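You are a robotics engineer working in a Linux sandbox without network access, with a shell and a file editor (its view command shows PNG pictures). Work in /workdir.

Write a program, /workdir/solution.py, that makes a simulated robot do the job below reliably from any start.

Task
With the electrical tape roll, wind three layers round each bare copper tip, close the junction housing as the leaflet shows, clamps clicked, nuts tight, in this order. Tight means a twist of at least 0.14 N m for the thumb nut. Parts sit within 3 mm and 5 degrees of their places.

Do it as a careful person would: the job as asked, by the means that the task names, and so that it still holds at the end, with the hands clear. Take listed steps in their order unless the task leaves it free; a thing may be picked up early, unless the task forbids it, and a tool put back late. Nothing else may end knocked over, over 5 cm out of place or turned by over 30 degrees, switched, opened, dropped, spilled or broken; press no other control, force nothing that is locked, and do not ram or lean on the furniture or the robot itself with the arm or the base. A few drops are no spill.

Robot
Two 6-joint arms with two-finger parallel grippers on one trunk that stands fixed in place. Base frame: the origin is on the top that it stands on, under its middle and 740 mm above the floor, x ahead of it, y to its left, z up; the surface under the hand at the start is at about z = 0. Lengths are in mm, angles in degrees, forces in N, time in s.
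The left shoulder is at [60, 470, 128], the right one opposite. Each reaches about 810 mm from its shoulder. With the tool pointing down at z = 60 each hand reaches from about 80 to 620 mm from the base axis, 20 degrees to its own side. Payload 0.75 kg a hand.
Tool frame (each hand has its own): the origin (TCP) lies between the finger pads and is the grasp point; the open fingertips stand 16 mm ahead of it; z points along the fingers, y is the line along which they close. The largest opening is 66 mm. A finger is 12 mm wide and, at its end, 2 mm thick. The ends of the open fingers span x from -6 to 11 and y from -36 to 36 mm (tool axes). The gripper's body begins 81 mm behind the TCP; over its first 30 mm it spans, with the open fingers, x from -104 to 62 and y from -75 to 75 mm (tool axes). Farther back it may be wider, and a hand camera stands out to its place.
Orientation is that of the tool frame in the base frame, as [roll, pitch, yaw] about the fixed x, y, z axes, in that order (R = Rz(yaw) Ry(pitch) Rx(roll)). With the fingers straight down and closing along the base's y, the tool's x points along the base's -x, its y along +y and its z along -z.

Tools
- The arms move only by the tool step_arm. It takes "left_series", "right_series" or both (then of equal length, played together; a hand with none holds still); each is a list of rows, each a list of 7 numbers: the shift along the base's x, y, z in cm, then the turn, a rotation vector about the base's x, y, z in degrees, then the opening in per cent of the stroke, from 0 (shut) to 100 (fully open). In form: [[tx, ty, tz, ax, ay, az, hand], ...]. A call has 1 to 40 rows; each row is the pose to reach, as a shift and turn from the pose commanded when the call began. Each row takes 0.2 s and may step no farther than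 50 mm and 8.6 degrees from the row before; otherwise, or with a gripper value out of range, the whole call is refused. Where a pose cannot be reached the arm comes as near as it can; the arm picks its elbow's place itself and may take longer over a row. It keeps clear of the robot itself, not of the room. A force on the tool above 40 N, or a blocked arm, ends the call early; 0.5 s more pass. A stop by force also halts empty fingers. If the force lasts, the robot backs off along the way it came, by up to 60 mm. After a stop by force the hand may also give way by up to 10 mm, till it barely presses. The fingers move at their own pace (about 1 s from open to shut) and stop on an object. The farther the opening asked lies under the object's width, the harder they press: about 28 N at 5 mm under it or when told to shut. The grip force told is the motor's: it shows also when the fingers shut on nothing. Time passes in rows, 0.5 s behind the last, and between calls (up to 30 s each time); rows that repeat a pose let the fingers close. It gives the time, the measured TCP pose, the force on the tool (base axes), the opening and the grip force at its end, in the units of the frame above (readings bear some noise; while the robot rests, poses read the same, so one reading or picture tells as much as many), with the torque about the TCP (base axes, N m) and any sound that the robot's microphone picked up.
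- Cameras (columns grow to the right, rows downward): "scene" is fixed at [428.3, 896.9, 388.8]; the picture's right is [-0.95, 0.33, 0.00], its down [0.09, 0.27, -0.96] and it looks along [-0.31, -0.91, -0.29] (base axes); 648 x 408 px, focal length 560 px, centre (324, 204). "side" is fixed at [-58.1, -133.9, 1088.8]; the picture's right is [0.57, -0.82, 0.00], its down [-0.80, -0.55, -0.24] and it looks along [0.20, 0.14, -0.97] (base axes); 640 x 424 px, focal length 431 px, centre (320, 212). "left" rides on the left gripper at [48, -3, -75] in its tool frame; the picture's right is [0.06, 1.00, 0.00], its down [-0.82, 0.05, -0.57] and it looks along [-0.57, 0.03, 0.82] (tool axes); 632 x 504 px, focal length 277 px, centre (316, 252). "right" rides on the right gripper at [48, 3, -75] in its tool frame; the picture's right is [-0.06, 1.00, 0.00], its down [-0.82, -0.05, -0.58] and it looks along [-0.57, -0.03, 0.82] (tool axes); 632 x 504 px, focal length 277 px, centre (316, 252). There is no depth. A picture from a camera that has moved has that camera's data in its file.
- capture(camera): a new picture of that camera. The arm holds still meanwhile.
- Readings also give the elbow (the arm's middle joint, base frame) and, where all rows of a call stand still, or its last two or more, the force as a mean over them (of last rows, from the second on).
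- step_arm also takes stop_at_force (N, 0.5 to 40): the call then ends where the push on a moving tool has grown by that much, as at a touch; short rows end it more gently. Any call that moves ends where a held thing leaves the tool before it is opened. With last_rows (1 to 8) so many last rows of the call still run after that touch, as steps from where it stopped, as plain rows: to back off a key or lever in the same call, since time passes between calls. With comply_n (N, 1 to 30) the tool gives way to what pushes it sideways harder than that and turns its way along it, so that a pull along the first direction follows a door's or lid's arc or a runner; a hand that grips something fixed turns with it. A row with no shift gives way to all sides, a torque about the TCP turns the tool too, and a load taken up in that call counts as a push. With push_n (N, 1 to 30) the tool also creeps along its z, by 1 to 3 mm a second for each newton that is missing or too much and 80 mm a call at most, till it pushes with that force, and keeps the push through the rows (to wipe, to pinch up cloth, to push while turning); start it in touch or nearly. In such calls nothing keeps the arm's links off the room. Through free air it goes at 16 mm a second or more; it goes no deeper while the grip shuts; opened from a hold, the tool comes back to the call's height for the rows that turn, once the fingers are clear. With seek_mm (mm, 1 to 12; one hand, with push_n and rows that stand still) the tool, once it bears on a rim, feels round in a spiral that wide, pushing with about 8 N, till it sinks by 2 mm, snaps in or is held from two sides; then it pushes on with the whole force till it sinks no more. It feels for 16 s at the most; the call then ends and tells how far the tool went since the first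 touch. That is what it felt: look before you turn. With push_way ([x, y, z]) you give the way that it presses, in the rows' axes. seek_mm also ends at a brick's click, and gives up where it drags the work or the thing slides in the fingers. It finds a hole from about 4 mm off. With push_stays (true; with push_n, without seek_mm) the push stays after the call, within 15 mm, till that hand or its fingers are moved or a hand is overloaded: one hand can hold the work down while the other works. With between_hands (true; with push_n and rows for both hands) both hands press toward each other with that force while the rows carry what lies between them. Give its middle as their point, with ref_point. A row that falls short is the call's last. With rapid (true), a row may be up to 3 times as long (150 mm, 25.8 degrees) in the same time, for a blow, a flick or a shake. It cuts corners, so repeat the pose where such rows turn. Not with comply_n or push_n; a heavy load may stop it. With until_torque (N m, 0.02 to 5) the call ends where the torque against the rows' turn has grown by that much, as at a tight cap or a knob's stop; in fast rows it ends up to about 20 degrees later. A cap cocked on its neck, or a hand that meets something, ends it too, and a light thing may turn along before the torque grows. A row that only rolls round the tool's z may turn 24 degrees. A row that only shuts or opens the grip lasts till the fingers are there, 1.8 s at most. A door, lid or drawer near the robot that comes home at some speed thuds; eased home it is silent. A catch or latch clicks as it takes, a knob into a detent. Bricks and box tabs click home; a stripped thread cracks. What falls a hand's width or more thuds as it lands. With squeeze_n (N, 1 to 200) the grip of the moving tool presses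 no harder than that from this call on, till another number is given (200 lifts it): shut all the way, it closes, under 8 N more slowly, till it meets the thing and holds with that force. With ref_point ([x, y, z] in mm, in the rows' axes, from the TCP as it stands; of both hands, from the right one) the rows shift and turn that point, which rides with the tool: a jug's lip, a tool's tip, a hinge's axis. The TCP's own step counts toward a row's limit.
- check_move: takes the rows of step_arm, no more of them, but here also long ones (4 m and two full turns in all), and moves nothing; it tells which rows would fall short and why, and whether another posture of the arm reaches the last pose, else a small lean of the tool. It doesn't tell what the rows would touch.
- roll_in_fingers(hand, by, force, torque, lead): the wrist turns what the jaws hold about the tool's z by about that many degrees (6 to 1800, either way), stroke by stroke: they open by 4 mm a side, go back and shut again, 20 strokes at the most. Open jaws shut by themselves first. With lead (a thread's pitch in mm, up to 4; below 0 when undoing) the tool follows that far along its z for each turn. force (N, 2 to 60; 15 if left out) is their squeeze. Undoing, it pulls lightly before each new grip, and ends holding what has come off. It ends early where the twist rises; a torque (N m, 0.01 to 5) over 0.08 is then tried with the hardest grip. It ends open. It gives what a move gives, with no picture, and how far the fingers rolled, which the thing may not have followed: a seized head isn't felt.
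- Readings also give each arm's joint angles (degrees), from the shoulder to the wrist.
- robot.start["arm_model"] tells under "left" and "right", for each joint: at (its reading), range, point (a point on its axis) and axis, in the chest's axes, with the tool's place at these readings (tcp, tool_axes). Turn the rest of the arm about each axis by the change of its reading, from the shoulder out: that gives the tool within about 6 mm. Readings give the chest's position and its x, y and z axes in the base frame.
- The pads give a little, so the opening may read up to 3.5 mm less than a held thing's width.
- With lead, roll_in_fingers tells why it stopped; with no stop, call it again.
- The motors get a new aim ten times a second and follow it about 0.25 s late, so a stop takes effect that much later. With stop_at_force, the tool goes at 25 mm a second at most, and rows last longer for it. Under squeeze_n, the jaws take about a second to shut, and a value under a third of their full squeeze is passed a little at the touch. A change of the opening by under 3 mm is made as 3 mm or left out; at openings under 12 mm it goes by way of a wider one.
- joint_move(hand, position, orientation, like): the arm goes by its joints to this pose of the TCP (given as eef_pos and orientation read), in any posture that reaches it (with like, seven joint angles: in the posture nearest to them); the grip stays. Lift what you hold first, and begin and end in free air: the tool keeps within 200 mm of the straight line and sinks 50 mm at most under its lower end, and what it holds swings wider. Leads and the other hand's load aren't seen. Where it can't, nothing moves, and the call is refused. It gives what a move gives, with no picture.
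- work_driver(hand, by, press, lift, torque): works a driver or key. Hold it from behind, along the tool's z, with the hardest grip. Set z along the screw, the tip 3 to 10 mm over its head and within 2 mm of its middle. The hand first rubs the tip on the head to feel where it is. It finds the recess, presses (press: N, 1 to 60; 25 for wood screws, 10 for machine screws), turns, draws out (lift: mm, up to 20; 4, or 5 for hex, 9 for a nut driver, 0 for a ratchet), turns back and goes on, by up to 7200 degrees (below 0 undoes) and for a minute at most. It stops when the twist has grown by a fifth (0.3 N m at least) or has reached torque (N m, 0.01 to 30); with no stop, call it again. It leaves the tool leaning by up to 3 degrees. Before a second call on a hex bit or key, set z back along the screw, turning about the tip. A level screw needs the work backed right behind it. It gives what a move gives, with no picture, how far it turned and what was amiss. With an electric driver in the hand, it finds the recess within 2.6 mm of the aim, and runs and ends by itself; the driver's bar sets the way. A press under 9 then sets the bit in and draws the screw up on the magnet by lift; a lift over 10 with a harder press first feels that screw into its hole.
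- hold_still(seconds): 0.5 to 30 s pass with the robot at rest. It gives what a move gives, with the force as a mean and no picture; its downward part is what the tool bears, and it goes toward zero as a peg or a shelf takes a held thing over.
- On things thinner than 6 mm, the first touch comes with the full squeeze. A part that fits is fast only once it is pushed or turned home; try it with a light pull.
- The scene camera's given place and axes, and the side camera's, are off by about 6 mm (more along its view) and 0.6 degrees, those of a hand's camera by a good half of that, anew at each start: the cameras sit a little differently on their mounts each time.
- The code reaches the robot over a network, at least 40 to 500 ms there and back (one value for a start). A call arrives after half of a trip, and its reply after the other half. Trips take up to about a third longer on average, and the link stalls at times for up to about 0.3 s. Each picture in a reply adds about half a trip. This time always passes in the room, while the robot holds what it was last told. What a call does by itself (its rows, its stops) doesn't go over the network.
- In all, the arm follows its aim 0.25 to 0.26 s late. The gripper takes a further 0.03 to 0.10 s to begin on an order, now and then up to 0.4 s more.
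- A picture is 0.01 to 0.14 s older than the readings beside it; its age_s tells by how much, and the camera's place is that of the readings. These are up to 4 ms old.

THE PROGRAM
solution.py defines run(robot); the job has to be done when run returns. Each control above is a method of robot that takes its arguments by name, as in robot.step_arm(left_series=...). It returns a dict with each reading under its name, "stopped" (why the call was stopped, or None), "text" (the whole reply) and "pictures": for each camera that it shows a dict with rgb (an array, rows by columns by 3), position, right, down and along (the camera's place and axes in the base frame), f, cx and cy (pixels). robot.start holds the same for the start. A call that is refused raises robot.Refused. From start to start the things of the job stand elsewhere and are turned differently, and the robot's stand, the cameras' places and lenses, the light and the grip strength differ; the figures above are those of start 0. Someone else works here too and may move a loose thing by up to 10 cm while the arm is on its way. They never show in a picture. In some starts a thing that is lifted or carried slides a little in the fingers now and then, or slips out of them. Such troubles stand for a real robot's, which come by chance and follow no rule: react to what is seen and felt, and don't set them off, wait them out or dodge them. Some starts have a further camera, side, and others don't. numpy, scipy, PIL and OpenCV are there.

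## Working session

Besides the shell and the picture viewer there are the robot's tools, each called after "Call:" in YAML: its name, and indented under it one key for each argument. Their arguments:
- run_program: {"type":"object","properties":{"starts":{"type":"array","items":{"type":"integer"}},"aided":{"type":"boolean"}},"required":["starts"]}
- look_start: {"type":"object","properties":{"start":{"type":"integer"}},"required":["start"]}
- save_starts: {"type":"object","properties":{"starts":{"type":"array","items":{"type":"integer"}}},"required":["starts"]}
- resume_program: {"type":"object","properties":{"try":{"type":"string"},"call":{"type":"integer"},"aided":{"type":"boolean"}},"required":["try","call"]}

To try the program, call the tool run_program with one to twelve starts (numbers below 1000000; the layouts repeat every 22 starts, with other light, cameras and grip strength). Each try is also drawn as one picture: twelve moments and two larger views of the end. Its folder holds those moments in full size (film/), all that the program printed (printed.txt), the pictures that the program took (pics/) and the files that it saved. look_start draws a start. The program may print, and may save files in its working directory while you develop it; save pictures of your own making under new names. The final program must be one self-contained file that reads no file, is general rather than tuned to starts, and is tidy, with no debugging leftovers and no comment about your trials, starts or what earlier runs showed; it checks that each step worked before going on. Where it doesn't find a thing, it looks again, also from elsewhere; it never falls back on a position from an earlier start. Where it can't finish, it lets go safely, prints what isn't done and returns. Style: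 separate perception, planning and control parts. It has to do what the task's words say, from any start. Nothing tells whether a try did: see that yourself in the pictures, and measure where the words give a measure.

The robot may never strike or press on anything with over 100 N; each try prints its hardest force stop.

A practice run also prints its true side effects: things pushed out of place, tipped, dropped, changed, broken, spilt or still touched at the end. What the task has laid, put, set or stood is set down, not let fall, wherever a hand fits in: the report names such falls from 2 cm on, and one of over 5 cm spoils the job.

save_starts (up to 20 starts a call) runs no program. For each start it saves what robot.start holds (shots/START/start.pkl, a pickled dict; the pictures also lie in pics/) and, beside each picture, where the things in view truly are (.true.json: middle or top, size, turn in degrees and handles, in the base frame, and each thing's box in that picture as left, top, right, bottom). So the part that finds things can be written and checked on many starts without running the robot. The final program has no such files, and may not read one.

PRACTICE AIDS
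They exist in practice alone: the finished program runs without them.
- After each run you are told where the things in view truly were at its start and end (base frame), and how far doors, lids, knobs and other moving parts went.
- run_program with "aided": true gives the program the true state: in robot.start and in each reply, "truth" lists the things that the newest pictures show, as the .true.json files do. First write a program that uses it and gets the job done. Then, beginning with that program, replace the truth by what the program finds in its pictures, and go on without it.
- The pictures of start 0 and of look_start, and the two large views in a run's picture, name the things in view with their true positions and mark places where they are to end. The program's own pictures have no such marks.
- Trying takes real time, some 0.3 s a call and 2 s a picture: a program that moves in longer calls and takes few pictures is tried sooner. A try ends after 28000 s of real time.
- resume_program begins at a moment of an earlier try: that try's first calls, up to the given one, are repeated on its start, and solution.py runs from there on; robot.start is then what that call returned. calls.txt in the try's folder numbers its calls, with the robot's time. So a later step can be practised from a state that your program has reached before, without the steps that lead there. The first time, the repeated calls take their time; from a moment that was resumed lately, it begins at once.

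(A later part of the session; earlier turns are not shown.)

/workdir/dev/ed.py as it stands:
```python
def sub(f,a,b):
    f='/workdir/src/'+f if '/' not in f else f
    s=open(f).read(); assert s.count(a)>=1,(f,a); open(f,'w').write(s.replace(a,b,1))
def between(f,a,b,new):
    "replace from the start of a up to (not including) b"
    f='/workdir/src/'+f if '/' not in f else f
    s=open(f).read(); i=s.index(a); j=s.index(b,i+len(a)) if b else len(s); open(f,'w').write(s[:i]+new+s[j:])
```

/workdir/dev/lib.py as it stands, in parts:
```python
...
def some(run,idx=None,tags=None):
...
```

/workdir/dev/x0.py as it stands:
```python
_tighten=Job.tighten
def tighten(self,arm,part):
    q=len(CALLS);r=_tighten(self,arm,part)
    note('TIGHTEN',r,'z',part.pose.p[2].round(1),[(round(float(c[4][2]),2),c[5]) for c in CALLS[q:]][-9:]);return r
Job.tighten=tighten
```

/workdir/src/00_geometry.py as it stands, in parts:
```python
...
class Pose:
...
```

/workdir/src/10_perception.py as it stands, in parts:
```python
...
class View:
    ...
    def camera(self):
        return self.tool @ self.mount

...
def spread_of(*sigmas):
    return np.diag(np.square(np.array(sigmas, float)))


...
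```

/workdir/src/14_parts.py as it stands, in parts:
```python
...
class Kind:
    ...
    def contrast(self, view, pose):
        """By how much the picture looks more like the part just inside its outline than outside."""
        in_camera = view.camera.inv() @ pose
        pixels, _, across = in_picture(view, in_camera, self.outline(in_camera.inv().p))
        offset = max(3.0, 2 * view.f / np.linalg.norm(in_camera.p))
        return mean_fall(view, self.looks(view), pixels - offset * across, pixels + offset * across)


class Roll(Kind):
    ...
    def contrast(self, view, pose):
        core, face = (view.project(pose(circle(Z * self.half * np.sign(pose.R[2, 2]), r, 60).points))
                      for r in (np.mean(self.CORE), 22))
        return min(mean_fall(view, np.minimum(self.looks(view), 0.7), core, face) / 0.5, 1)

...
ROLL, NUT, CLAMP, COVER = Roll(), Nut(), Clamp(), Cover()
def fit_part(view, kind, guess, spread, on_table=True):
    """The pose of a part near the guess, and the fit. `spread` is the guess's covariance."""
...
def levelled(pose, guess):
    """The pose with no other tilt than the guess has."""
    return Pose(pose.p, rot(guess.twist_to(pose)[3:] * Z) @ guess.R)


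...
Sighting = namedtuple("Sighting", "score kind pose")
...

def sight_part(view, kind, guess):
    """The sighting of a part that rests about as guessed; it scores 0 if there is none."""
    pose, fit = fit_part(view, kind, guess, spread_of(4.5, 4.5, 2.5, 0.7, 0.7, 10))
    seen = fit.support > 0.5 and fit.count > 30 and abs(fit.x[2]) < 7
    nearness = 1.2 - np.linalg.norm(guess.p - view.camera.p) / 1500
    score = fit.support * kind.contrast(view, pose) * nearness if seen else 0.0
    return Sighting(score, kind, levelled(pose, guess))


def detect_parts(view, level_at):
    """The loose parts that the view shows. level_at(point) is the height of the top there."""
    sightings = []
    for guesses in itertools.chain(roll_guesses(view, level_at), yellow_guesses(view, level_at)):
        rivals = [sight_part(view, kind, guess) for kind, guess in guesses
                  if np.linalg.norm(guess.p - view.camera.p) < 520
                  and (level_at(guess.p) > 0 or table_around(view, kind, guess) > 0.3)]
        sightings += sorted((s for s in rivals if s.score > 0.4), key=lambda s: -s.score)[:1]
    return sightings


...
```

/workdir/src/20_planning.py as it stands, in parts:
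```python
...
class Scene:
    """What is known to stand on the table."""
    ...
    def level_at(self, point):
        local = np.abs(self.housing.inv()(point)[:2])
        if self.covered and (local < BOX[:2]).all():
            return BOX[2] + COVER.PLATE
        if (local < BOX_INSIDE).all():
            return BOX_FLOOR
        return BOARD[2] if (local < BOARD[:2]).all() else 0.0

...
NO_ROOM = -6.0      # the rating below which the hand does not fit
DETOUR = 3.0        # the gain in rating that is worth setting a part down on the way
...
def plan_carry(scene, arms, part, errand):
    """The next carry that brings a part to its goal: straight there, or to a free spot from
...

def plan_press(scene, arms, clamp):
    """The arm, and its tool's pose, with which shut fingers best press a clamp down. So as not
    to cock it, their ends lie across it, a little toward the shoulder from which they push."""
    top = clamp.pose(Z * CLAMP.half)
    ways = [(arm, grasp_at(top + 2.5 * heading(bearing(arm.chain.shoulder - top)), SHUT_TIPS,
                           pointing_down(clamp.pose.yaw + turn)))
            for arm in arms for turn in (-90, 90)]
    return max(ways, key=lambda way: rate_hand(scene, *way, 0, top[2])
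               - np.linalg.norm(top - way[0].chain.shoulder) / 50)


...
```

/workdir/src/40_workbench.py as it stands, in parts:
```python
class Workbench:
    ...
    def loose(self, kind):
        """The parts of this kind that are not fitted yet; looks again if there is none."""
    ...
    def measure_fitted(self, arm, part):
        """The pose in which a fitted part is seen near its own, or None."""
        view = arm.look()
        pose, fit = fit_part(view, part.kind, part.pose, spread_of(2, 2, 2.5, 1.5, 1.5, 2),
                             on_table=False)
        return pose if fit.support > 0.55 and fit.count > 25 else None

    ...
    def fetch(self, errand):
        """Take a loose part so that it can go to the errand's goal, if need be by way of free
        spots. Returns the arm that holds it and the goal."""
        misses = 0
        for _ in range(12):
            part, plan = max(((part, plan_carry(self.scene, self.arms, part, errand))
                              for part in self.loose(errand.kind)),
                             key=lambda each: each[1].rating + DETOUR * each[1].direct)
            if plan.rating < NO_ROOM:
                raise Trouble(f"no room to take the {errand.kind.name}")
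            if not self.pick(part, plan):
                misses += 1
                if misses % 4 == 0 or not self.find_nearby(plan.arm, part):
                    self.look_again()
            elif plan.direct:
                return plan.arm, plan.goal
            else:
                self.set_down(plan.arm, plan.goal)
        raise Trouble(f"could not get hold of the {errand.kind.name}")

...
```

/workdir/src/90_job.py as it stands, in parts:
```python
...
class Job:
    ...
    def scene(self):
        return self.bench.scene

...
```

```bash
cd /workdir && cat > /tmp/e7.py <<'EOF'
exec(open('/workdir/dev/ed.py').read())
between('14_parts.py','def sight_part','def detect_parts','''def sight_part(view, kind, guess):
    """The sighting of a part that rests about as guessed; it scores 0 if there is none.
    A broad part may also be propped up on a lead or an edge."""
    def scored(aside, height, tilt):
        pose, fit = fit_part(view, kind, guess, spread_of(aside, aside, height, tilt, tilt, 10))
        seen = fit.support > 0.5 and fit.count > 30 and -7 < fit.x[2] < 2.8 * height
        nearness = 1.2 - np.linalg.norm(guess.p - view.camera.p) / 1500
        return fit.support * kind.contrast(view, pose) * nearness if seen else 0.0, pose

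    score, pose = scored(4.5, 2.5, 0.7)
    propped_score, propped = scored(6, 7, 6) if kind in (ROLL, COVER) else (0.0, None)
    if 0.8 * propped_score > score:
        return Sighting(0.8 * propped_score, kind, propped)
    return Sighting(score, kind, levelled(pose, guess))


''')
f='40_workbench.py'
sub(f,'''        return pose if fit.support > 0.55 and fit.count > 25 else None''','''        return pose if fit.support > 0.55 and fit.count > 25 and np.hypot(*fit.x[:2]) < 5 else None''')
sub(f,'''        misses = 0
        for _ in range(12):
            part, plan = max(((part, plan_carry(self.scene, self.arms, part, errand))
                              for part in self.loose(errand.kind)),
                             key=lambda each: each[1].rating + DETOUR * each[1].direct)
''','''        misses = 0
        for _ in range(12):
            part, plan = choose_carry(self.scene, self.arms, self.loose(errand.kind), errand)
''')
sub('20_planning.py','def plan_press','''def choose_carry(scene, arms, parts, errand):
    """The part to take next and its plan: one that lies about on the housing, else the easiest."""
    def merit(part, plan):
        return (plan.rating > NO_ROOM and scene.level_at(part.pose.p) > 0,
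                plan.rating + DETOUR * plan.direct)

    return max(((part, plan_carry(scene, arms, part, errand)) for part in parts),
               key=lambda each: merit(*each))


def plan_press''')
EOF
python /tmp/e7.py; cat > dev/covtest.py <<'EOF'
exec(open('dev/lib.py').read())
for run in sys.argv[1:]:
    print(run)
    for v in some(run,idx=range(150),tags=('sweep','track')):
        T=[t for t in (v.d['truth'] or []) if 'cover' in t['name']]
        if not np.any(v.d['H'][0]): continue
        sc=Scene(Pose(*v.d['H']));h=[t for t in v.d['truth'] if 'housing' in t['name']]
        S=[s for s in detect_parts(v,sc.level_at) if s.kind in(COVER,ROLL)]
        if v.tag=='track' and v.d['parts'][0][0]=='cover': S.append(sight_part(v,COVER,Pose(*v.d['parts'][0][3])))
        for s in S:
            t=[t for t in v.d['truth'] if s.kind.name.split()[-1] in t['name']]
            e=s.pose.p-t[0]['centre'] if t else np.full(3,999);tilt=np.degrees(np.arccos(min(1,abs(s.pose.R[2,2]))))
            if np.abs(e).max()>12 or tilt>1 or t[0].get('tilt'): print(' ',v.i,v.tag,s.kind.name,'%.2f'%s.score,e.round(),'tilt %.0f'%tilt,t and t[0].get('tilt'))
EOF
export OMP_NUM_THREADS=1; timeout 550 python dev/covtest.py 031_start101 031_start86 > /tmp/c1 & timeout 550 python dev/covtest.py 031_start100 031_start114 031_start103 > /tmp/c2; wait; cat /tmp/c1 /tmp/c2 | head -70
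```

```text
031_start101
  60 sweep cover 0.42 [-1. -0.  0.] tilt 8 8
  61 sweep cover 0.45 [-1.  1.  0.] tilt 9 8
  73 sweep cover 0.44 [-1.  1.  1.] tilt 9 8
  83 track cover 0.36 [-1.  1.  1.] tilt 8 8
  84 track cover 0.34 [-0.  1.  1.] tilt 8 8
  89 sweep cover 0.46 [-1.  1.  1.] tilt 9 8
  96 sweep cover 0.43 [-1.  1. -1.] tilt 8 8
  97 sweep cover 0.48 [-0.  0. -1.] tilt 8 8
  101 sweep cover 0.44 [-1.  1.  0.] tilt 8 8
  109 sweep cover 0.44 [-0.  1. -1.] tilt 8 8
  110 track cover 0.37 [-0.  1.  1.] tilt 8 8
  111 track cover 0.34 [-0.  1.  1.] tilt 8 8
  115 sweep cover 0.40 [-2. -1. -5.] tilt 0 8
  116 sweep cover 0.45 [-1.  1.  1.] tilt 9 8
  124 sweep cover 0.42 [-1.  2. -8.] tilt 0 8
  125 track cover 0.35 [-0.  1.  1.] tilt 8 8
  129 sweep cover 0.41 [-2. -1. -4.] tilt 0 8
  130 sweep cover 0.46 [-1.  1.  1.] tilt 9 8
  138 sweep cover 0.42 [-0.  0. -0.] tilt 8 8
  139 track cover 0.36 [0. 1. 1.] tilt 8 8
  143 sweep cover 0.45 [-1.  0.  1.] tilt 9 8
031_start86
031_start100
  32 sweep cover 0.74 [999 999 999] tilt 0 []
  33 sweep cover 0.78 [999 999 999] tilt 0 []
  39 sweep tape roll 0.94 [999 999 999] tilt 0 []
  40 sweep tape roll 0.89 [999 999 999] tilt 0 []
  41 sweep cover 0.71 [999 999 999] tilt 0 []
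  42 sweep cover 0.75 [999 999 999] tilt 0 []
  43 track cover 0.68 [999 999 999] tilt 0 []
  89 sweep cover 0.41 [ 0. -4.  1.] tilt 5 4
  90 sweep cover 0.59 [2. 0. 0.] tilt 0 4
  91 sweep cover 0.64 [ 2. -0. -1.] tilt 0 4
  92 sweep cover 0.68 [ 1. -1. -1.] tilt 0 4
  98 sweep cover 0.62 [ 5.  5. -5.] tilt 0 4
  99 sweep cover 0.67 [ 5.  2. -4.] tilt 0 4
  101 track cover 0.51 [ 3. -2. -0.] tilt 0 4
  101 track cover 0.51 [ 3. -2. -0.] tilt 0 4
  102 track cover 0.48 [ 3. -2. -0.] tilt 0 4
  102 track cover 0.48 [ 3. -2. -0.] tilt 0 4
031_start114
  72 sweep cover 0.65 [ 4. -1.  1.] tilt 0 3
  73 sweep cover 0.73 [ 4. -1.  0.] tilt 0 3
  74 sweep cover 0.77 [ 5. -1.  1.] tilt 0 3
  75 sweep cover 0.54 [ 5. -2. -1.] tilt 0 3
  81 sweep cover 0.64 [ 5.  4. -3.] tilt 0 3
  82 sweep cover 0.70 [ 5.  2. -3.] tilt 0 3
  84 track cover 0.67 [ 6. -2.  1.] tilt 0 3
  85 track cover 0.67 [ 6. -1.  1.] tilt 0 3
  85 track cover 0.68 [ 6. -1.  1.] tilt 0 3
031_start103
  47 sweep tape roll 0.95 [-13.   1.  -1.] tilt 0 0
  48 sweep tape roll 0.84 [-13.  -0.  -1.] tilt 0 0
```

```bash
cd /workdir && ls && cat build.sh && wc -l src/*.py && ./build.sh dev/x0.py && timeout 500 python dev/fake.py 9 2>&1 | tail -30
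```

```text
__pycache__
build.sh
dev
pics
runs
shots
solution.py
src
start0
tools.py
#!/bin/bash
cd /workdir
if [ -z "$1" ]; then cat src/*.py > solution.py; else cat src/*.py dev/head.py "$@" > solution.py; fi
python -m py_compile solution.py
   177 src/00_geometry.py
   323 src/10_perception.py
   320 src/14_parts.py
    31 src/16_joints.py
    76 src/18_errors.py
   364 src/20_planning.py
   295 src/30_control.py
   376 src/40_workbench.py
   288 src/90_job.py
  2250 total
solution.py:2371: DeprecationWarning: Pickle, copy, and deepcopy support will be removed from itertools in Python 3.14.
  _P(open('cp_%s.pkl'%name,'wb')).dump(JOB[0].__dict__)
All steps are done.
calls 545 clock 973.6000000000007
```

```bash
cd /workdir && ./build.sh && cp solution.py /tmp/final_v2.py && rm -rf /tmp/src_v2 && cp -r src /tmp/src_v2 && ls && wc -l solution.py
```

```text
__pycache__
build.sh
dev
pics
runs
shots
solution.py
src
start0
tools.py
2250 solution.py
```

Call:
run_program:
  starts: [121,122,123,124,125,126,127,128,129,130,131,132]

```text
start 121: the program ran to its end; ended at 1307 s after 741 calls; force stops 0; side effects: none; picture: runs/032_start121/film.png
truly, at the start (base frame, mm): electrical tape roll middle [25.0, -205.0, 9.0], turned -58.0 degrees; junction housing middle [180.0, 0.0, 29.0], turned -90.0 degrees; junction cover middle [221.0, 321.0, 10.0], turned -74.0 degrees; lead clamp middle [308.0, -12.0, 8.0], turned 10.0 degrees; thumb nut middle [86.0, -90.0, 8.0], turned 133.0 degrees; lead clamp middle [37.0, 223.0, 8.0], turned 88.0 degrees; thumb nut middle [154.0, -302.0, 8.0], turned -160.0 degrees; leaflet middle [507.0, 174.0, 133.0], turned -91.0 degrees; blue twisted joint middle [194.0, -45.0, 62.0], turned to 0.0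 degrees (shut 0.0, open 90.0); red twisted joint middle [166.0, 45.0, 62.0], turned to 0.0 degrees (shut 0.0, open 90.0); taping card middle [500.0, -273.0, 133.0], turned -93.0 degrees; jointed plug lead middle [310.0, 281.0, 5.0]; dead lead plug middle [361.0, 490.0, 8.0], turned -175.0 degrees
truly, at the end (base frame, mm): electrical tape roll middle [27.0, -203.0, 9.0], turned -57.0 degrees; junction housing middle [180.0, 0.0, 29.0], turned -90.0 degrees; junction cover middle [180.0, -1.0, 58.0], turned -90.0 degrees; lead clamp middle [180.0, -112.0, 22.0], turned 89.0 degrees; thumb nut middle [180.0, -64.0, 60.0], turned -109.0 degrees; lead clamp middle [180.0, 112.0, 22.0], turned 90.0 degrees; thumb nut middle [180.0, 64.0, 60.0], turned 53.0 degrees; jointed plug lead middle [310.0, 281.0, 5.0]; dead lead plug middle [361.0, 490.0, 8.0], turned -175.0 degrees; taping card middle [500.0, -273.0, 133.0], turned -93.0 degrees; leaflet middle [507.0, 174.0, 133.0], turned -91.0 degrees; blue twisted joint middle [194.0, -7.0, 24.0], turned to 90.0 degrees (shut 0.0, open 90.0)
truly, parts that move: blue twisted joint turns from 0 (shut) to 90 (open) degrees: 0 at the start, 0 to 90 on the way, 90 at the end; red twisted joint turns from 0 (shut) to 90 (open) degrees: 0 at the start, 0 to 90 on the way, 90 at the end
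All steps are done.

start 122: the program ran to its end; ended at 1553 s after 749 calls; force stops 0; side effects: none; picture: runs/032_start122/film.png
truly, at the start (base frame, mm): electrical tape roll middle [22.0, -300.0, 9.0], turned -84.0 degrees; junction housing middle [180.0, -100.0, 29.0], turned -90.0 degrees; junction cover middle [227.0, 227.0, 10.0], turned -64.0 degrees; lead clamp middle [80.0, 118.0, 8.0], turned 49.0 degrees; thumb nut middle [332.0, -167.0, 8.0], turned 180.0 degrees; lead clamp middle [79.0, 257.0, 8.0], turned 75.0 degrees; thumb nut middle [357.0, -243.0, 8.0], turned 101.0 degrees; leaflet middle [509.0, 119.0, 133.0], turned -93.0 degrees; blue twisted joint middle [194.0, -145.0, 62.0], turned to 0.0 degrees (shut 0.0, open 90.0); jointed plug lead middle [310.0, 181.0, 5.0]; red twisted joint middle [166.0, -55.0, 62.0], turned to 0.0 degrees (shut 0.0, open 90.0); taping card middle [512.0, -316.0, 133.0], turned -101.0 degrees; dead lead plug middle [361.0, 390.0, 8.0], turned -175.0 degrees
truly, at the end (base frame, mm): electrical tape roll middle [27.0, -303.0, 9.0], turned -83.0 degrees; junction housing middle [180.0, -100.0, 29.0], turned -90.0 degrees; junction cover middle [179.0, -101.0, 58.0], turned -90.0 degrees; lead clamp middle [180.0, 12.0, 22.0], turned -90.0 degrees; thumb nut middle [180.0, -36.0, 60.0], turned 18.0 degrees; lead clamp middle [180.0, -212.0, 22.0], turned -90.0 degrees; thumb nut middle [180.0, -164.0, 60.0], turned -89.0 degrees; dead lead plug middle [361.0, 390.0, 8.0], turned -175.0 degrees; jointed plug lead middle [310.0, 181.0, 5.0]; taping card middle [512.0, -316.0, 133.0], turned -101.0 degrees; leaflet middle [509.0, 119.0, 133.0], turned -93.0 degrees
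truly, parts that move: blue twisted joint turns from 0 (shut) to 90 (open) degrees: 0 at the start, 0 to 90 on the way, 90 at the end; red twisted joint turns from 0 (shut) to 90 (open) degrees: 0 at the start, 0 to 86.4 on the way, 86.4 at the end
All steps are done.

start 123: the program ran to its end; ended at 1189 s after 712 calls; force stops 0; side effects: none; picture: runs/032_start123/film.png
truly, at the start (base frame, mm): electrical tape roll middle [160.0, -225.0, 9.0], turned 3.0 degrees; junction housing middle [180.0, 0.0, 29.0], turned -90.0 degrees; junction cover middle [230.0, 280.0, 10.0], turned -96.0 degrees; lead clamp middle [38.0, 207.0, 8.0], turned 87.0 degrees; thumb nut middle [296.0, -36.0, 8.0], turned 132.0 degrees; lead clamp middle [131.0, 259.0, 8.0], turned 87.0 degrees; thumb nut middle [72.0, -85.0, 8.0], turned -70.0 degrees; leaflet middle [482.0, 168.0, 133.0], turned -88.0 degrees; jointed plug lead middle [311.0, 281.0, 5.0]; taping card middle [474.0, -262.0, 133.0], turned -84.0 degrees; dead lead plug middle [361.0, 490.0, 8.0], turned -175.0 degrees; red twisted joint middle [166.0, 45.0, 62.0], turned to 0.0 degrees (shut 0.0, open 90.0); blue twisted joint middle [194.0, -45.0, 62.0], turned to 0.0 degrees (shut 0.0, open 90.0)
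truly, at the end (base frame, mm): electrical tape roll middle [161.0, -226.0, 9.0], turned 3.0 degrees; junction housing middle [180.0, 0.0, 29.0], turned -90.0 degrees; junction cover middle [179.0, 0.0, 58.0], turned -90.0 degrees; lead clamp middle [180.0, -112.0, 22.0], turned -91.0 degrees; thumb nut middle [180.0, 64.0, 60.0], turned -40.0 degrees; lead clamp middle [180.0, 112.0, 22.0], turned 89.0 degrees; thumb nut middle [180.0, -64.0, 60.0], turned 62.0 degrees; jointed plug lead middle [311.0, 281.0, 5.0]; dead lead plug middle [361.0, 490.0, 8.0], turned -175.0 degrees; taping card middle [474.0, -262.0, 133.0], turned -84.0 degrees; leaflet middle [482.0, 168.0, 133.0], turned -88.0 degrees; blue twisted joint middle [194.0, -7.0, 24.0], turned to 90.0 degrees (shut 0.0, open 90.0)
truly, parts that move: red twisted joint turns from 0 (shut) to 90 (open) degrees: 0 at the start, 0 to 90 on the way, 90 at the end; blue twisted joint turns from 0 (shut) to 90 (open) degrees: 0 at the start, 0 to 90 on the way, 90 at the end
All steps are done.

start 124: the program ran to its end; ended at 1251 s after 698 calls; force stops 0; side effects: none; picture: runs/032_start124/film.png
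truly, at the start (base frame, mm): electrical tape roll middle [49.0, -289.0, 9.0], turned -30.0 degrees; junction housing middle [180.0, 0.0, 29.0], turned -90.0 degrees; junction cover middle [56.0, 210.0, 10.0], turned -173.0 degrees; lead clamp middle [278.0, -56.0, 8.0], turned -16.0 degrees; thumb nut middle [198.0, -353.0, 8.0], turned -50.0 degrees; lead clamp middle [48.0, 328.0, 8.0], turned 35.0 degrees; thumb nut middle [272.0, -298.0, 8.0], turned -119.0 degrees; blue twisted joint middle [194.0, -45.0, 62.0], turned to 0.0 degrees (shut 0.0, open 90.0); red twisted joint middle [166.0, 45.0, 62.0], turned to 0.0 degrees (shut 0.0, open 90.0); leaflet middle [492.0, 147.0, 133.0], turned -89.0 degrees; jointed plug lead middle [311.0, 281.0, 5.0]; taping card middle [503.0, -280.0, 133.0], turned -104.0 degrees
truly, at the end (base frame, mm): electrical tape roll middle [52.0, -290.0, 9.0], turned -25.0 degrees; junction housing middle [180.0, 0.0, 29.0], turned -90.0 degrees; junction cover middle [180.0, 0.0, 58.0], turned -90.0 degrees; lead clamp middle [180.0, 112.0, 22.0], turned 89.0 degrees; thumb nut middle [180.0, -64.0, 60.0], turned 120.0 degrees; lead clamp middle [180.0, -112.0, 22.0], turned -90.0 degrees; thumb nut middle [180.0, 64.0, 60.0], turned 115.0 degrees; jointed plug lead middle [311.0, 281.0, 5.0]; dead lead plug middle [361.0, 490.0, 8.0], turned -175.0 degrees; taping card middle [503.0, -280.0, 133.0], turned -104.0 degrees; leaflet middle [492.0, 147.0, 133.0], turned -89.0 degrees
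truly, parts that move: blue twisted joint turns from 0 (shut) to 90 (open) degrees: 0 at the start, 0 to 90 on the way, 90 at the end; red twisted joint turns from 0 (shut) to 90 (open) degrees: 0 at the start, 0 to 90 on the way, 90 at the end
All steps are done.

start 125: the program ran to its end; ended at 1349 s after 730 calls; force stops 1, the hardest at 40 N; side effects: none; picture: runs/032_start125/film.png
truly, at the start (base frame, mm): electrical tape roll middle [60.0, -325.0, 9.0], turned -130.0 degrees; junction housing middle [180.0, -100.0, 29.0], turned -90.0 degrees; junction cover middle [105.0, 223.0, 10.0], turned -173.0 degrees; lead clamp middle [112.0, 114.0, 8.0], turned -109.0 degrees; thumb nut middle [270.0, -483.0, 8.0], turned 104.0 degrees; lead clamp middle [51.0, -110.0, 8.0], turned 146.0 degrees; thumb nut middle [191.0, -542.0, 8.0], turned 102.0 degrees; taping card middle [478.0, -354.0, 133.0], turned -88.0 degrees; dead lead plug middle [361.0, 390.0, 8.0], turned -175.0 degrees; blue twisted joint middle [194.0, -145.0, 62.0], turned to 0.0 degrees (shut 0.0, open 90.0); jointed plug lead middle [311.0, 181.0, 5.0]
truly, at the end (base frame, mm): electrical tape roll middle [61.0, -320.0, 9.0], turned -130.0 degrees; junction housing middle [180.0, -100.0, 29.0], turned -90.0 degrees; junction cover middle [181.0, -101.0, 58.0], turned 90.0 degrees; lead clamp middle [180.0, -212.0, 22.0], turned -90.0 degrees; thumb nut middle [180.0, -36.0, 60.0], turned 18.0 degrees; lead clamp middle [180.0, 12.0, 22.0], turned 90.0 degrees; thumb nut middle [180.0, -164.0, 60.0], turned -43.0 degrees; dead lead plug middle [361.0, 390.0, 8.0], turned -175.0 degrees; taping card middle [478.0, -354.0, 133.0], turned -88.0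 degrees; jointed plug lead middle [311.0, 181.0, 5.0]; blue twisted joint middle [194.0, -107.0, 24.0], turned to 90.0 degrees (shut 0.0, open 90.0); red twisted joint middle [166.0, -93.0, 24.0], turned to 90.0 degrees (shut 0.0, open 90.0)
truly, parts that move: blue twisted joint turns from 0 (shut) to 90 (open) degrees: 0 at the start, 0 to 90 on the way, 90 at the end; red twisted joint turns from 0 (shut) to 90 (open) degrees: 0 at the start, 0 to 90 on the way, 90 at the end
All steps are done.

start 126: the program ran to its end; ended at 1396 s after 751 calls; force stops 0; side effects: none; picture: runs/032_start126/film.png
truly, at the start (base frame, mm): electrical tape roll middle [32.0, -260.0, 9.0], turned -69.0 degrees; junction housing middle [180.0, 0.0, 29.0], turned -90.0 degrees; junction cover middle [269.0, 313.0, 10.0], turned -88.0 degrees; lead clamp middle [72.0, 161.0, 8.0], turned 112.0 degrees; thumb nut middle [283.0, -308.0, 8.0], turned 55.0 degrees; lead clamp middle [18.0, 265.0, 8.0], turned -7.0 degrees; thumb nut middle [173.0, -268.0, 8.0], turned 116.0 degrees; red twisted joint middle [166.0, 45.0, 62.0], turned to 0.0 degrees (shut 0.0, open 90.0); blue twisted joint middle [194.0, -45.0, 62.0], turned to 0.0 degrees (shut 0.0, open 90.0); taping card middle [485.0, -291.0, 133.0], turned -82.0 degrees; leaflet middle [522.0, 98.0, 133.0], turned -87.0 degrees; jointed plug lead middle [310.0, 281.0, 5.0]
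truly, at the end (base frame, mm): electrical tape roll middle [33.0, -258.0, 9.0], turned -66.0 degrees; junction housing middle [180.0, 0.0, 29.0], turned -90.0 degrees; junction cover middle [179.0, -1.0, 58.0], turned -90.0 degrees; lead clamp middle [180.0, -112.0, 22.0], turned 90.0 degrees; thumb nut middle [180.0, -64.0, 60.0], turned -79.0 degrees; lead clamp middle [180.0, 112.0, 22.0], turned -89.0 degrees; thumb nut middle [180.0, 64.0, 60.0], turned -19.0 degrees; jointed plug lead middle [310.0, 281.0, 5.0]; dead lead plug middle [361.0, 490.0, 8.0], turned -175.0 degrees; taping card middle [485.0, -291.0, 133.0], turned -82.0 degrees
truly, parts that move: red twisted joint turns from 0 (shut) to 90 (open) degrees: 0 at the start, 0 to 90 on the way, 90 at the end; blue twisted joint turns from 0 (shut) to 90 (open) degrees: 0 at the start, 0 to 90 on the way, 90 at the end
Trouble with the left nut: the thumb nut has left the fingers
All steps are done.

start 127: the program ran to its end; ended at 1291 s after 749 calls; force stops 0; side effects: none; picture: runs/032_start127/film.png
truly, at the start (base frame, mm): electrical tape roll middle [23.0, -237.0, 9.0], turned -134.0 degrees; junction housing middle [180.0, 0.0, 29.0], turned -90.0 degrees; junction cover middle [185.0, 294.0, 10.0], turned -109.0 degrees; lead clamp middle [26.0, 146.0, 8.0], turned -40.0 degrees; thumb nut middle [74.0, 92.0, 8.0], turned -26.0 degrees; lead clamp middle [62.0, 221.0, 8.0], turned -16.0 degrees; thumb nut middle [173.0, -329.0, 8.0], turned 40.0 degrees; blue twisted joint middle [194.0, -45.0, 62.0], turned to 0.0 degrees (shut 0.0, open 90.0); red twisted joint middle [166.0, 45.0, 62.0], turned to 0.0 degrees (shut 0.0, open 90.0); leaflet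 middle [525.0, 123.0, 133.0], turned -87.0 degrees; taping card middle [495.0, -253.0, 133.0], turned -94.0 degrees; jointed plug lead middle [311.0, 281.0, 5.0]; dead lead plug middle [361.0, 490.0, 8.0], turned -175.0 degrees
truly, at the end (base frame, mm): electrical tape roll middle [25.0, -236.0, 9.0], turned -135.0 degrees; junction housing middle [180.0, 0.0, 29.0], turned -90.0 degrees; junction cover middle [180.0, -1.0, 58.0], turned -90.0 degrees; lead clamp middle [180.0, 112.0, 22.0], turned -90.0 degrees; thumb nut middle [180.0, -64.0, 60.0], turned 145.0 degrees; lead clamp middle [180.0, -112.0, 22.0], turned 90.0 degrees; thumb nut middle [180.0, 64.0, 60.0], turned -2.0 degrees; jointed plug lead middle [311.0, 281.0, 5.0]; dead lead plug middle [361.0, 490.0, 8.0], turned -175.0 degrees; taping card middle [495.0, -253.0, 133.0], turned -94.0 degrees
truly, parts that move: blue twisted joint turns from 0 (shut) to 90 (open) degrees: 0 at the start, 0 to 90 on the way, 90 at the end; red twisted joint turns from 0 (shut) to 90 (open) degrees: 0 at the start, 0 to 90 on the way, 90 at the end
All steps are done.

start 128: the program ran to its end; ended at 1380 s after 690 calls; force stops 0; side effects: none; picture: runs/032_start128/film.png
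truly, at the start (base frame, mm): electrical tape roll middle [175.0, -287.0, 9.0], turned 8.0 degrees; junction housing middle [180.0, 0.0, 29.0], turned -90.0 degrees; junction cover middle [163.0, 294.0, 10.0], turned -25.0 degrees; lead clamp middle [92.0, 99.0, 8.0], turned 72.0 degrees; thumb nut middle [30.0, -202.0, 8.0], turned -63.0 degrees; lead clamp middle [84.0, 180.0, 8.0], turned -13.0 degrees; thumb nut middle [325.0, -64.0, 8.0], turned -32.0 degrees; leaflet middle [529.0, 142.0, 133.0], turned -89.0 degrees; blue twisted joint middle [194.0, -45.0, 62.0], turned to 0.0 degrees (shut 0.0, open 90.0); taping card middle [482.0, -266.0, 133.0], turned -79.0 degrees; red twisted joint middle [166.0, 45.0, 62.0], turned to 0.0 degrees (shut 0.0, open 90.0); jointed plug lead middle [310.0, 281.0, 5.0]; dead lead plug middle [361.0, 490.0, 8.0], turned -175.0 degrees
truly, at the end (base frame, mm): electrical tape roll middle [176.0, -286.0, 9.0], turned 5.0 degrees; junction housing middle [180.0, 0.0, 29.0], turned -90.0 degrees; junction cover middle [181.0, 0.0, 58.0], turned -90.0 degrees; lead clamp middle [180.0, -112.0, 22.0], turned 90.0 degrees; thumb nut middle [180.0, -64.0, 60.0], turned 99.0 degrees; lead clamp middle [180.0, 112.0, 22.0], turned -90.0 degrees; thumb nut middle [180.0, 64.0, 60.0], turned 160.0 degrees; jointed plug lead middle [310.0, 281.0, 5.0]; dead lead plug middle [361.0, 490.0, 8.0], turned -175.0 degrees; taping card middle [482.0, -266.0, 133.0], turned -79.0 degrees; leaflet middle [529.0, 142.0, 133.0], turned -89.0 degrees; red twisted joint middle [166.0, 7.0, 24.0], turned to 90.0 degrees (shut 0.0, open 90.0)
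truly, parts that move: blue twisted joint turns from 0 (shut) to 90 (open) degrees: 0 at the start, 0 to 90 on the way, 90 at the end; red twisted joint turns from 0 (shut) to 90 (open) degrees: 0 at the start, 0 to 90 on the way, 90 at the end
All steps are done.

start 129: the program ran to its end; ended at 1173 s after 693 calls; force stops 0; side effects: none; picture: runs/032_start129/film.png
truly, at the start (base frame, mm): electrical tape roll middle [16.0, -184.0, 9.0], turned -169.0 degrees; junction housing middle [180.0, 0.0, 29.0], turned -90.0 degrees; junction cover middle [206.0, 334.0, 10.0], turned -95.0 degrees; lead clamp middle [121.0, 219.0, 8.0], turned -20.0 degrees; thumb nut middle [135.0, -302.0, 8.0], turned 17.0 degrees; lead clamp middle [14.0, 193.0, 8.0], turned 162.0 degrees; thumb nut middle [195.0, -272.0, 8.0], turned 9.0 degrees; blue twisted joint middle [194.0, -45.0, 62.0], turned to 0.0 degrees (shut 0.0, open 90.0); taping card middle [471.0, -247.0, 133.0], turned -91.0 degrees; leaflet middle [525.0, 143.0, 133.0], turned -88.0 degrees; red twisted joint middle [166.0, 45.0, 62.0], turned to 0.0 degrees (shut 0.0, open 90.0); jointed plug lead middle [311.0, 281.0, 5.0]; dead lead plug middle [361.0, 490.0, 8.0], turned -175.0 degrees
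truly, at the end (base frame, mm): electrical tape roll middle [17.0, -184.0, 9.0], turned -169.0 degrees; junction housing middle [180.0, 0.0, 29.0], turned -90.0 degrees; junction cover middle [180.0, -1.0, 58.0], turned -90.0 degrees; lead clamp middle [180.0, -112.0, 22.0], turned 90.0 degrees; thumb nut middle [180.0, -64.0, 60.0], turned -174.0 degrees; lead clamp middle [180.0, 112.0, 22.0], turned -90.0 degrees; thumb nut middle [180.0, 64.0, 60.0], turned -112.0 degrees; jointed plug lead middle [311.0, 281.0, 5.0]; dead lead plug middle [361.0, 490.0, 8.0], turned -175.0 degrees; taping card middle [471.0, -247.0, 133.0], turned -91.0 degrees; leaflet middle [525.0, 143.0, 133.0], turned -88.0 degrees; red twisted joint middle [166.0, 7.0, 24.0], turned to 90.0 degrees (shut 0.0, open 90.0)
truly, parts that move: blue twisted joint turns from 0 (shut) to 90 (open) degrees: 0 at the start, 0 to 90 on the way, 90 at the end; red twisted joint turns from 0 (shut) to 90 (open) degrees: 0 at the start, 0 to 90 on the way, 90 at the end
All steps are done.

start 130: the program ran to its end; ended at 1456 s after 752 calls; force stops 1, the hardest at 40 N; side effects: none; picture: runs/032_start130/film.png
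truly, at the start (base frame, mm): electrical tape roll middle [-1.0, -143.0, 9.0], turned 63.0 degrees; junction housing middle [180.0, -100.0, 29.0], turned -90.0 degrees; junction cover middle [229.0, 212.0, 10.0], turned -106.0 degrees; lead clamp middle [41.0, 169.0, 8.0], turned 70.0 degrees; thumb nut middle [243.0, -418.0, 8.0], turned -55.0 degrees; lead clamp middle [97.0, 257.0, 8.0], turned -70.0 degrees; thumb nut middle [158.0, -375.0, 8.0], turned -36.0 degrees; red twisted joint middle [166.0, -55.0, 62.0], turned to 0.0 degrees (shut 0.0, open 90.0); blue twisted joint middle [194.0, -145.0, 62.0], turned to 0.0 degrees (shut 0.0, open 90.0); leaflet middle [498.0, 69.0, 133.0], turned -84.0 degrees; jointed plug lead middle [310.0, 181.0, 5.0]; taping card middle [499.0, -314.0, 133.0], turned -95.0 degrees; dead lead plug middle [361.0, 390.0, 8.0], turned -175.0 degrees
truly, at the end (base frame, mm): electrical tape roll middle [0.0, -143.0, 9.0], turned 64.0 degrees; junction housing middle [180.0, -100.0, 29.0], turned -90.0 degrees; junction cover middle [180.0, -100.0, 58.0], turned -91.0 degrees; lead clamp middle [180.0, -212.0, 22.0], turned 90.0 degrees; thumb nut middle [180.0, -36.0, 60.0], turned -117.0 degrees; lead clamp middle [180.0, 12.0, 22.0], turned 90.0 degrees; thumb nut middle [180.0, -164.0, 60.0], turned -176.0 degrees; dead lead plug middle [361.0, 390.0, 8.0], turned -175.0 degrees; jointed plug lead middle [310.0, 181.0, 5.0]; taping card middle [499.0, -314.0, 133.0], turned -95.0 degrees; blue twisted joint middle [194.0, -107.0, 24.0], turned to 90.0 degrees (shut 0.0, open 90.0); red twisted joint middle [166.0, -93.0, 24.0], turned to 90.0 degrees (shut 0.0, open 90.0)
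truly, parts that move: red twisted joint turns from 0 (shut) to 90 (open) degrees: 0 at the start, 0 to 90 on the way, 90 at the end; blue twisted joint turns from 0 (shut) to 90 (open) degrees: 0 at the start, 0 to 90 on the way, 90 at the end
Trouble with the right clamp: the lead clamp does not sit in its place
All steps are done.

start 131: the program ran to its end; ended at 1191 s after 690 calls; force stops 0; side effects: none; picture: runs/032_start131/film.png
truly, at the start (base frame, mm): electrical tape roll middle [15.0, -293.0, 9.0], turned -116.0 degrees; junction housing middle [180.0, 0.0, 29.0], turned -90.0 degrees; junction cover middle [169.0, 303.0, 10.0], turned -165.0 degrees; lead clamp middle [319.0, 3.0, 8.0], turned 0.0 degrees; thumb nut middle [266.0, -256.0, 8.0], turned -130.0 degrees; lead clamp middle [73.0, 86.0, 8.0], turned -47.0 degrees; thumb nut middle [64.0, -204.0, 8.0], turned 13.0 degrees; blue twisted joint middle [194.0, -45.0, 62.0], turned to 0.0 degrees (shut 0.0, open 90.0); red twisted joint middle [166.0, 45.0, 62.0], turned to 0.0 degrees (shut 0.0, open 90.0); taping card middle [496.0, -217.0, 133.0], turned -74.0 degrees; leaflet middle [522.0, 207.0, 133.0], turned -86.0 degrees; jointed plug lead middle [310.0, 281.0, 5.0]
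truly, at the end (base frame, mm): electrical tape roll middle [17.0, -294.0, 9.0], turned -115.0 degrees; junction housing middle [180.0, 0.0, 29.0], turned -90.0 degrees; junction cover middle [180.0, 0.0, 58.0], turned 90.0 degrees; lead clamp middle [180.0, 112.0, 22.0], turned -90.0 degrees; thumb nut middle [180.0, -64.0, 60.0], turned 51.0 degrees; lead clamp middle [180.0, -112.0, 22.0], turned -90.0 degrees; thumb nut middle [180.0, 64.0, 60.0], turned -159.0 degrees; jointed plug lead middle [310.0, 281.0, 5.0]; dead lead plug middle [361.0, 490.0, 8.0], turned -175.0 degrees; taping card middle [496.0, -217.0, 133.0], turned -74.0 degrees; leaflet middle [522.0, 207.0, 133.0], turned -86.0 degrees
truly, parts that move: blue twisted joint turns from 0 (shut) to 90 (open) degrees: 0 at the start, 0 to 90 on the way, 90 at the end; red twisted joint turns from 0 (shut) to 90 (open) degrees: 0 at the start, 0 to 90 on the way, 90 at the end
All steps are done.

start 132: the program ran to its end; ended at 1255 s after 675 calls; force stops 0; side effects: none; picture: runs/032_start132/film.png
truly, at the start (base frame, mm): electrical tape roll middle [120.0, -220.0, 9.0], turned 107.0 degrees; junction housing middle [180.0, 0.0, 29.0], turned -90.0 degrees; junction cover middle [214.0, 310.0, 10.0], turned -105.0 degrees; lead clamp middle [79.0, 167.0, 8.0], turned 93.0 degrees; thumb nut middle [306.0, 19.0, 8.0], turned -46.0 degrees; lead clamp middle [93.0, 289.0, 8.0], turned 99.0 degrees; thumb nut middle [56.0, -273.0, 8.0], turned -149.0 degrees; blue twisted joint middle [194.0, -45.0, 62.0], turned to 0.0 degrees (shut 0.0, open 90.0); red twisted joint middle [166.0, 45.0, 62.0], turned to 0.0 degrees (shut 0.0, open 90.0); jointed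 plug lead middle [311.0, 281.0, 5.0]; leaflet middle [497.0, 123.0, 133.0], turned -90.0 degrees; dead lead plug middle [361.0, 490.0, 8.0], turned -175.0 degrees; taping card middle [525.0, -235.0, 133.0], turned -88.0 degrees
truly, at the end (base frame, mm): electrical tape roll middle [121.0, -219.0, 9.0], turned 108.0 degrees; junction housing middle [180.0, 0.0, 29.0], turned -90.0 degrees; junction cover middle [180.0, -1.0, 58.0], turned -90.0 degrees; lead clamp middle [180.0, -112.0, 22.0], turned -89.0 degrees; thumb nut middle [180.0, 64.0, 60.0], turned 143.0 degrees; lead clamp middle [180.0, 112.0, 22.0], turned 90.0 degrees; thumb nut middle [180.0, -64.0, 60.0], turned 1.0 degrees; jointed plug lead middle [311.0, 281.0, 5.0]; dead lead plug middle [361.0, 490.0, 8.0], turned -175.0 degrees; taping card middle [525.0, -235.0, 133.0], turned -88.0 degrees; leaflet middle [497.0, 123.0, 133.0], turned -90.0 degrees; red twisted joint middle [166.0, 7.0, 24.0], turned to 90.0 degrees (shut 0.0, open 90.0)
truly, parts that move: blue twisted joint turns from 0 (shut) to 90 (open) degrees: 0 at the start, 0 to 90 on the way, 90 at the end; red twisted joint turns from 0 (shut) to 90 (open) degrees: 0 at the start, 0 to 90 on the way, 90 at the end
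All steps are done.
```

View /workdir/runs/032_start130/film.png

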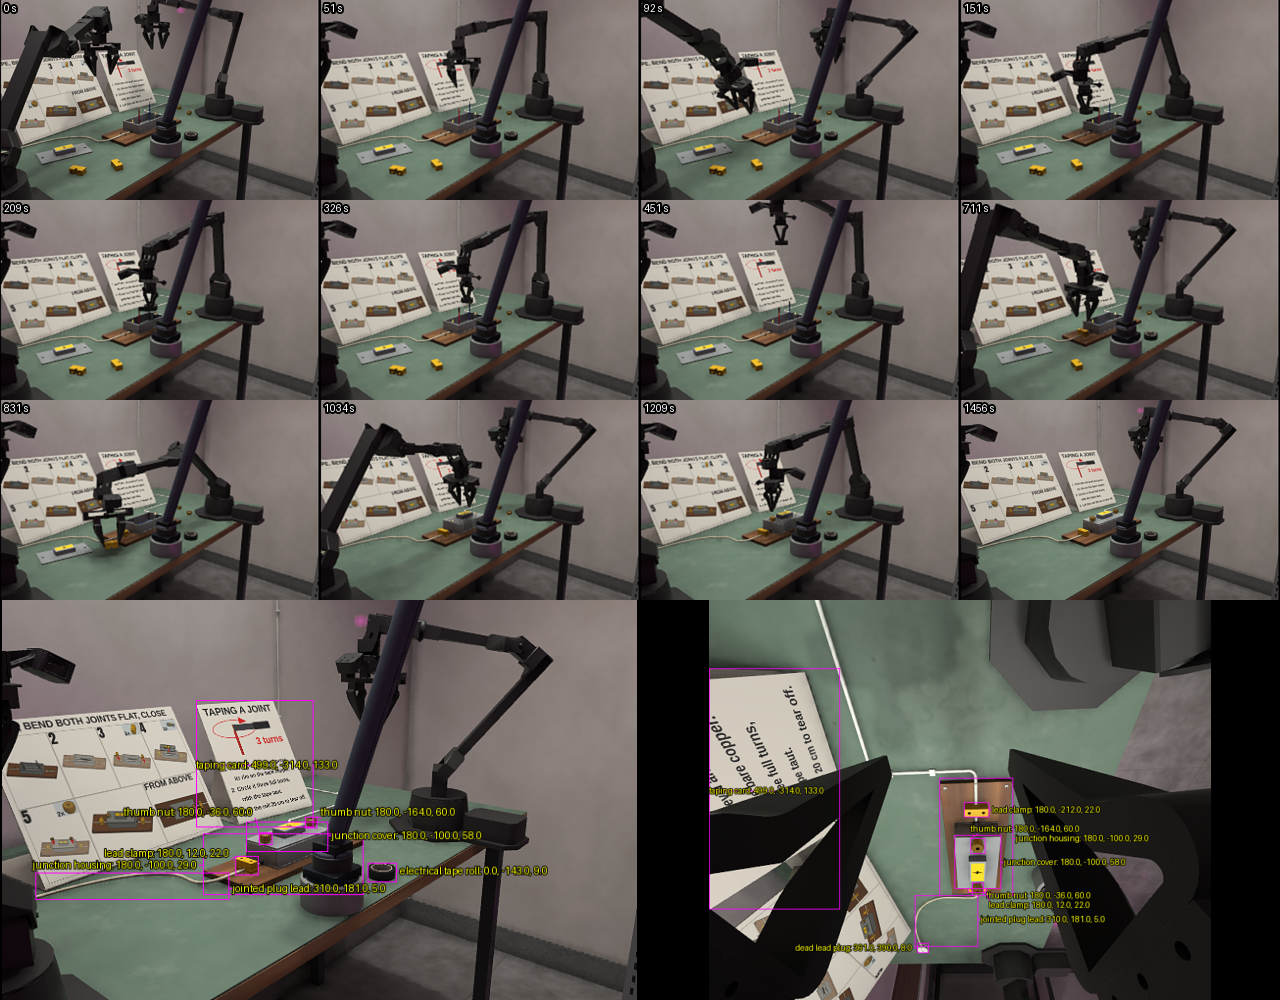

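```bash
cd /workdir && ls runs/032_start130 && for s in 125 130; do echo == $s; grep -n -i "stop\|click\|thud" runs/032_start$s/calls.txt | cut -c1-260 | head -40; done; head -5 runs/032_start130/calls.txt | cut -c1-300
```

```text
calls.txt
film
film.png
pics
printed.txt
solution.py
== 125
== 130
1 0.9 s joint_move
2 5.5 s step_arm
3 6.5 s joint_move
4 11.5 s step_arm
5 13.9 s step_arm
```

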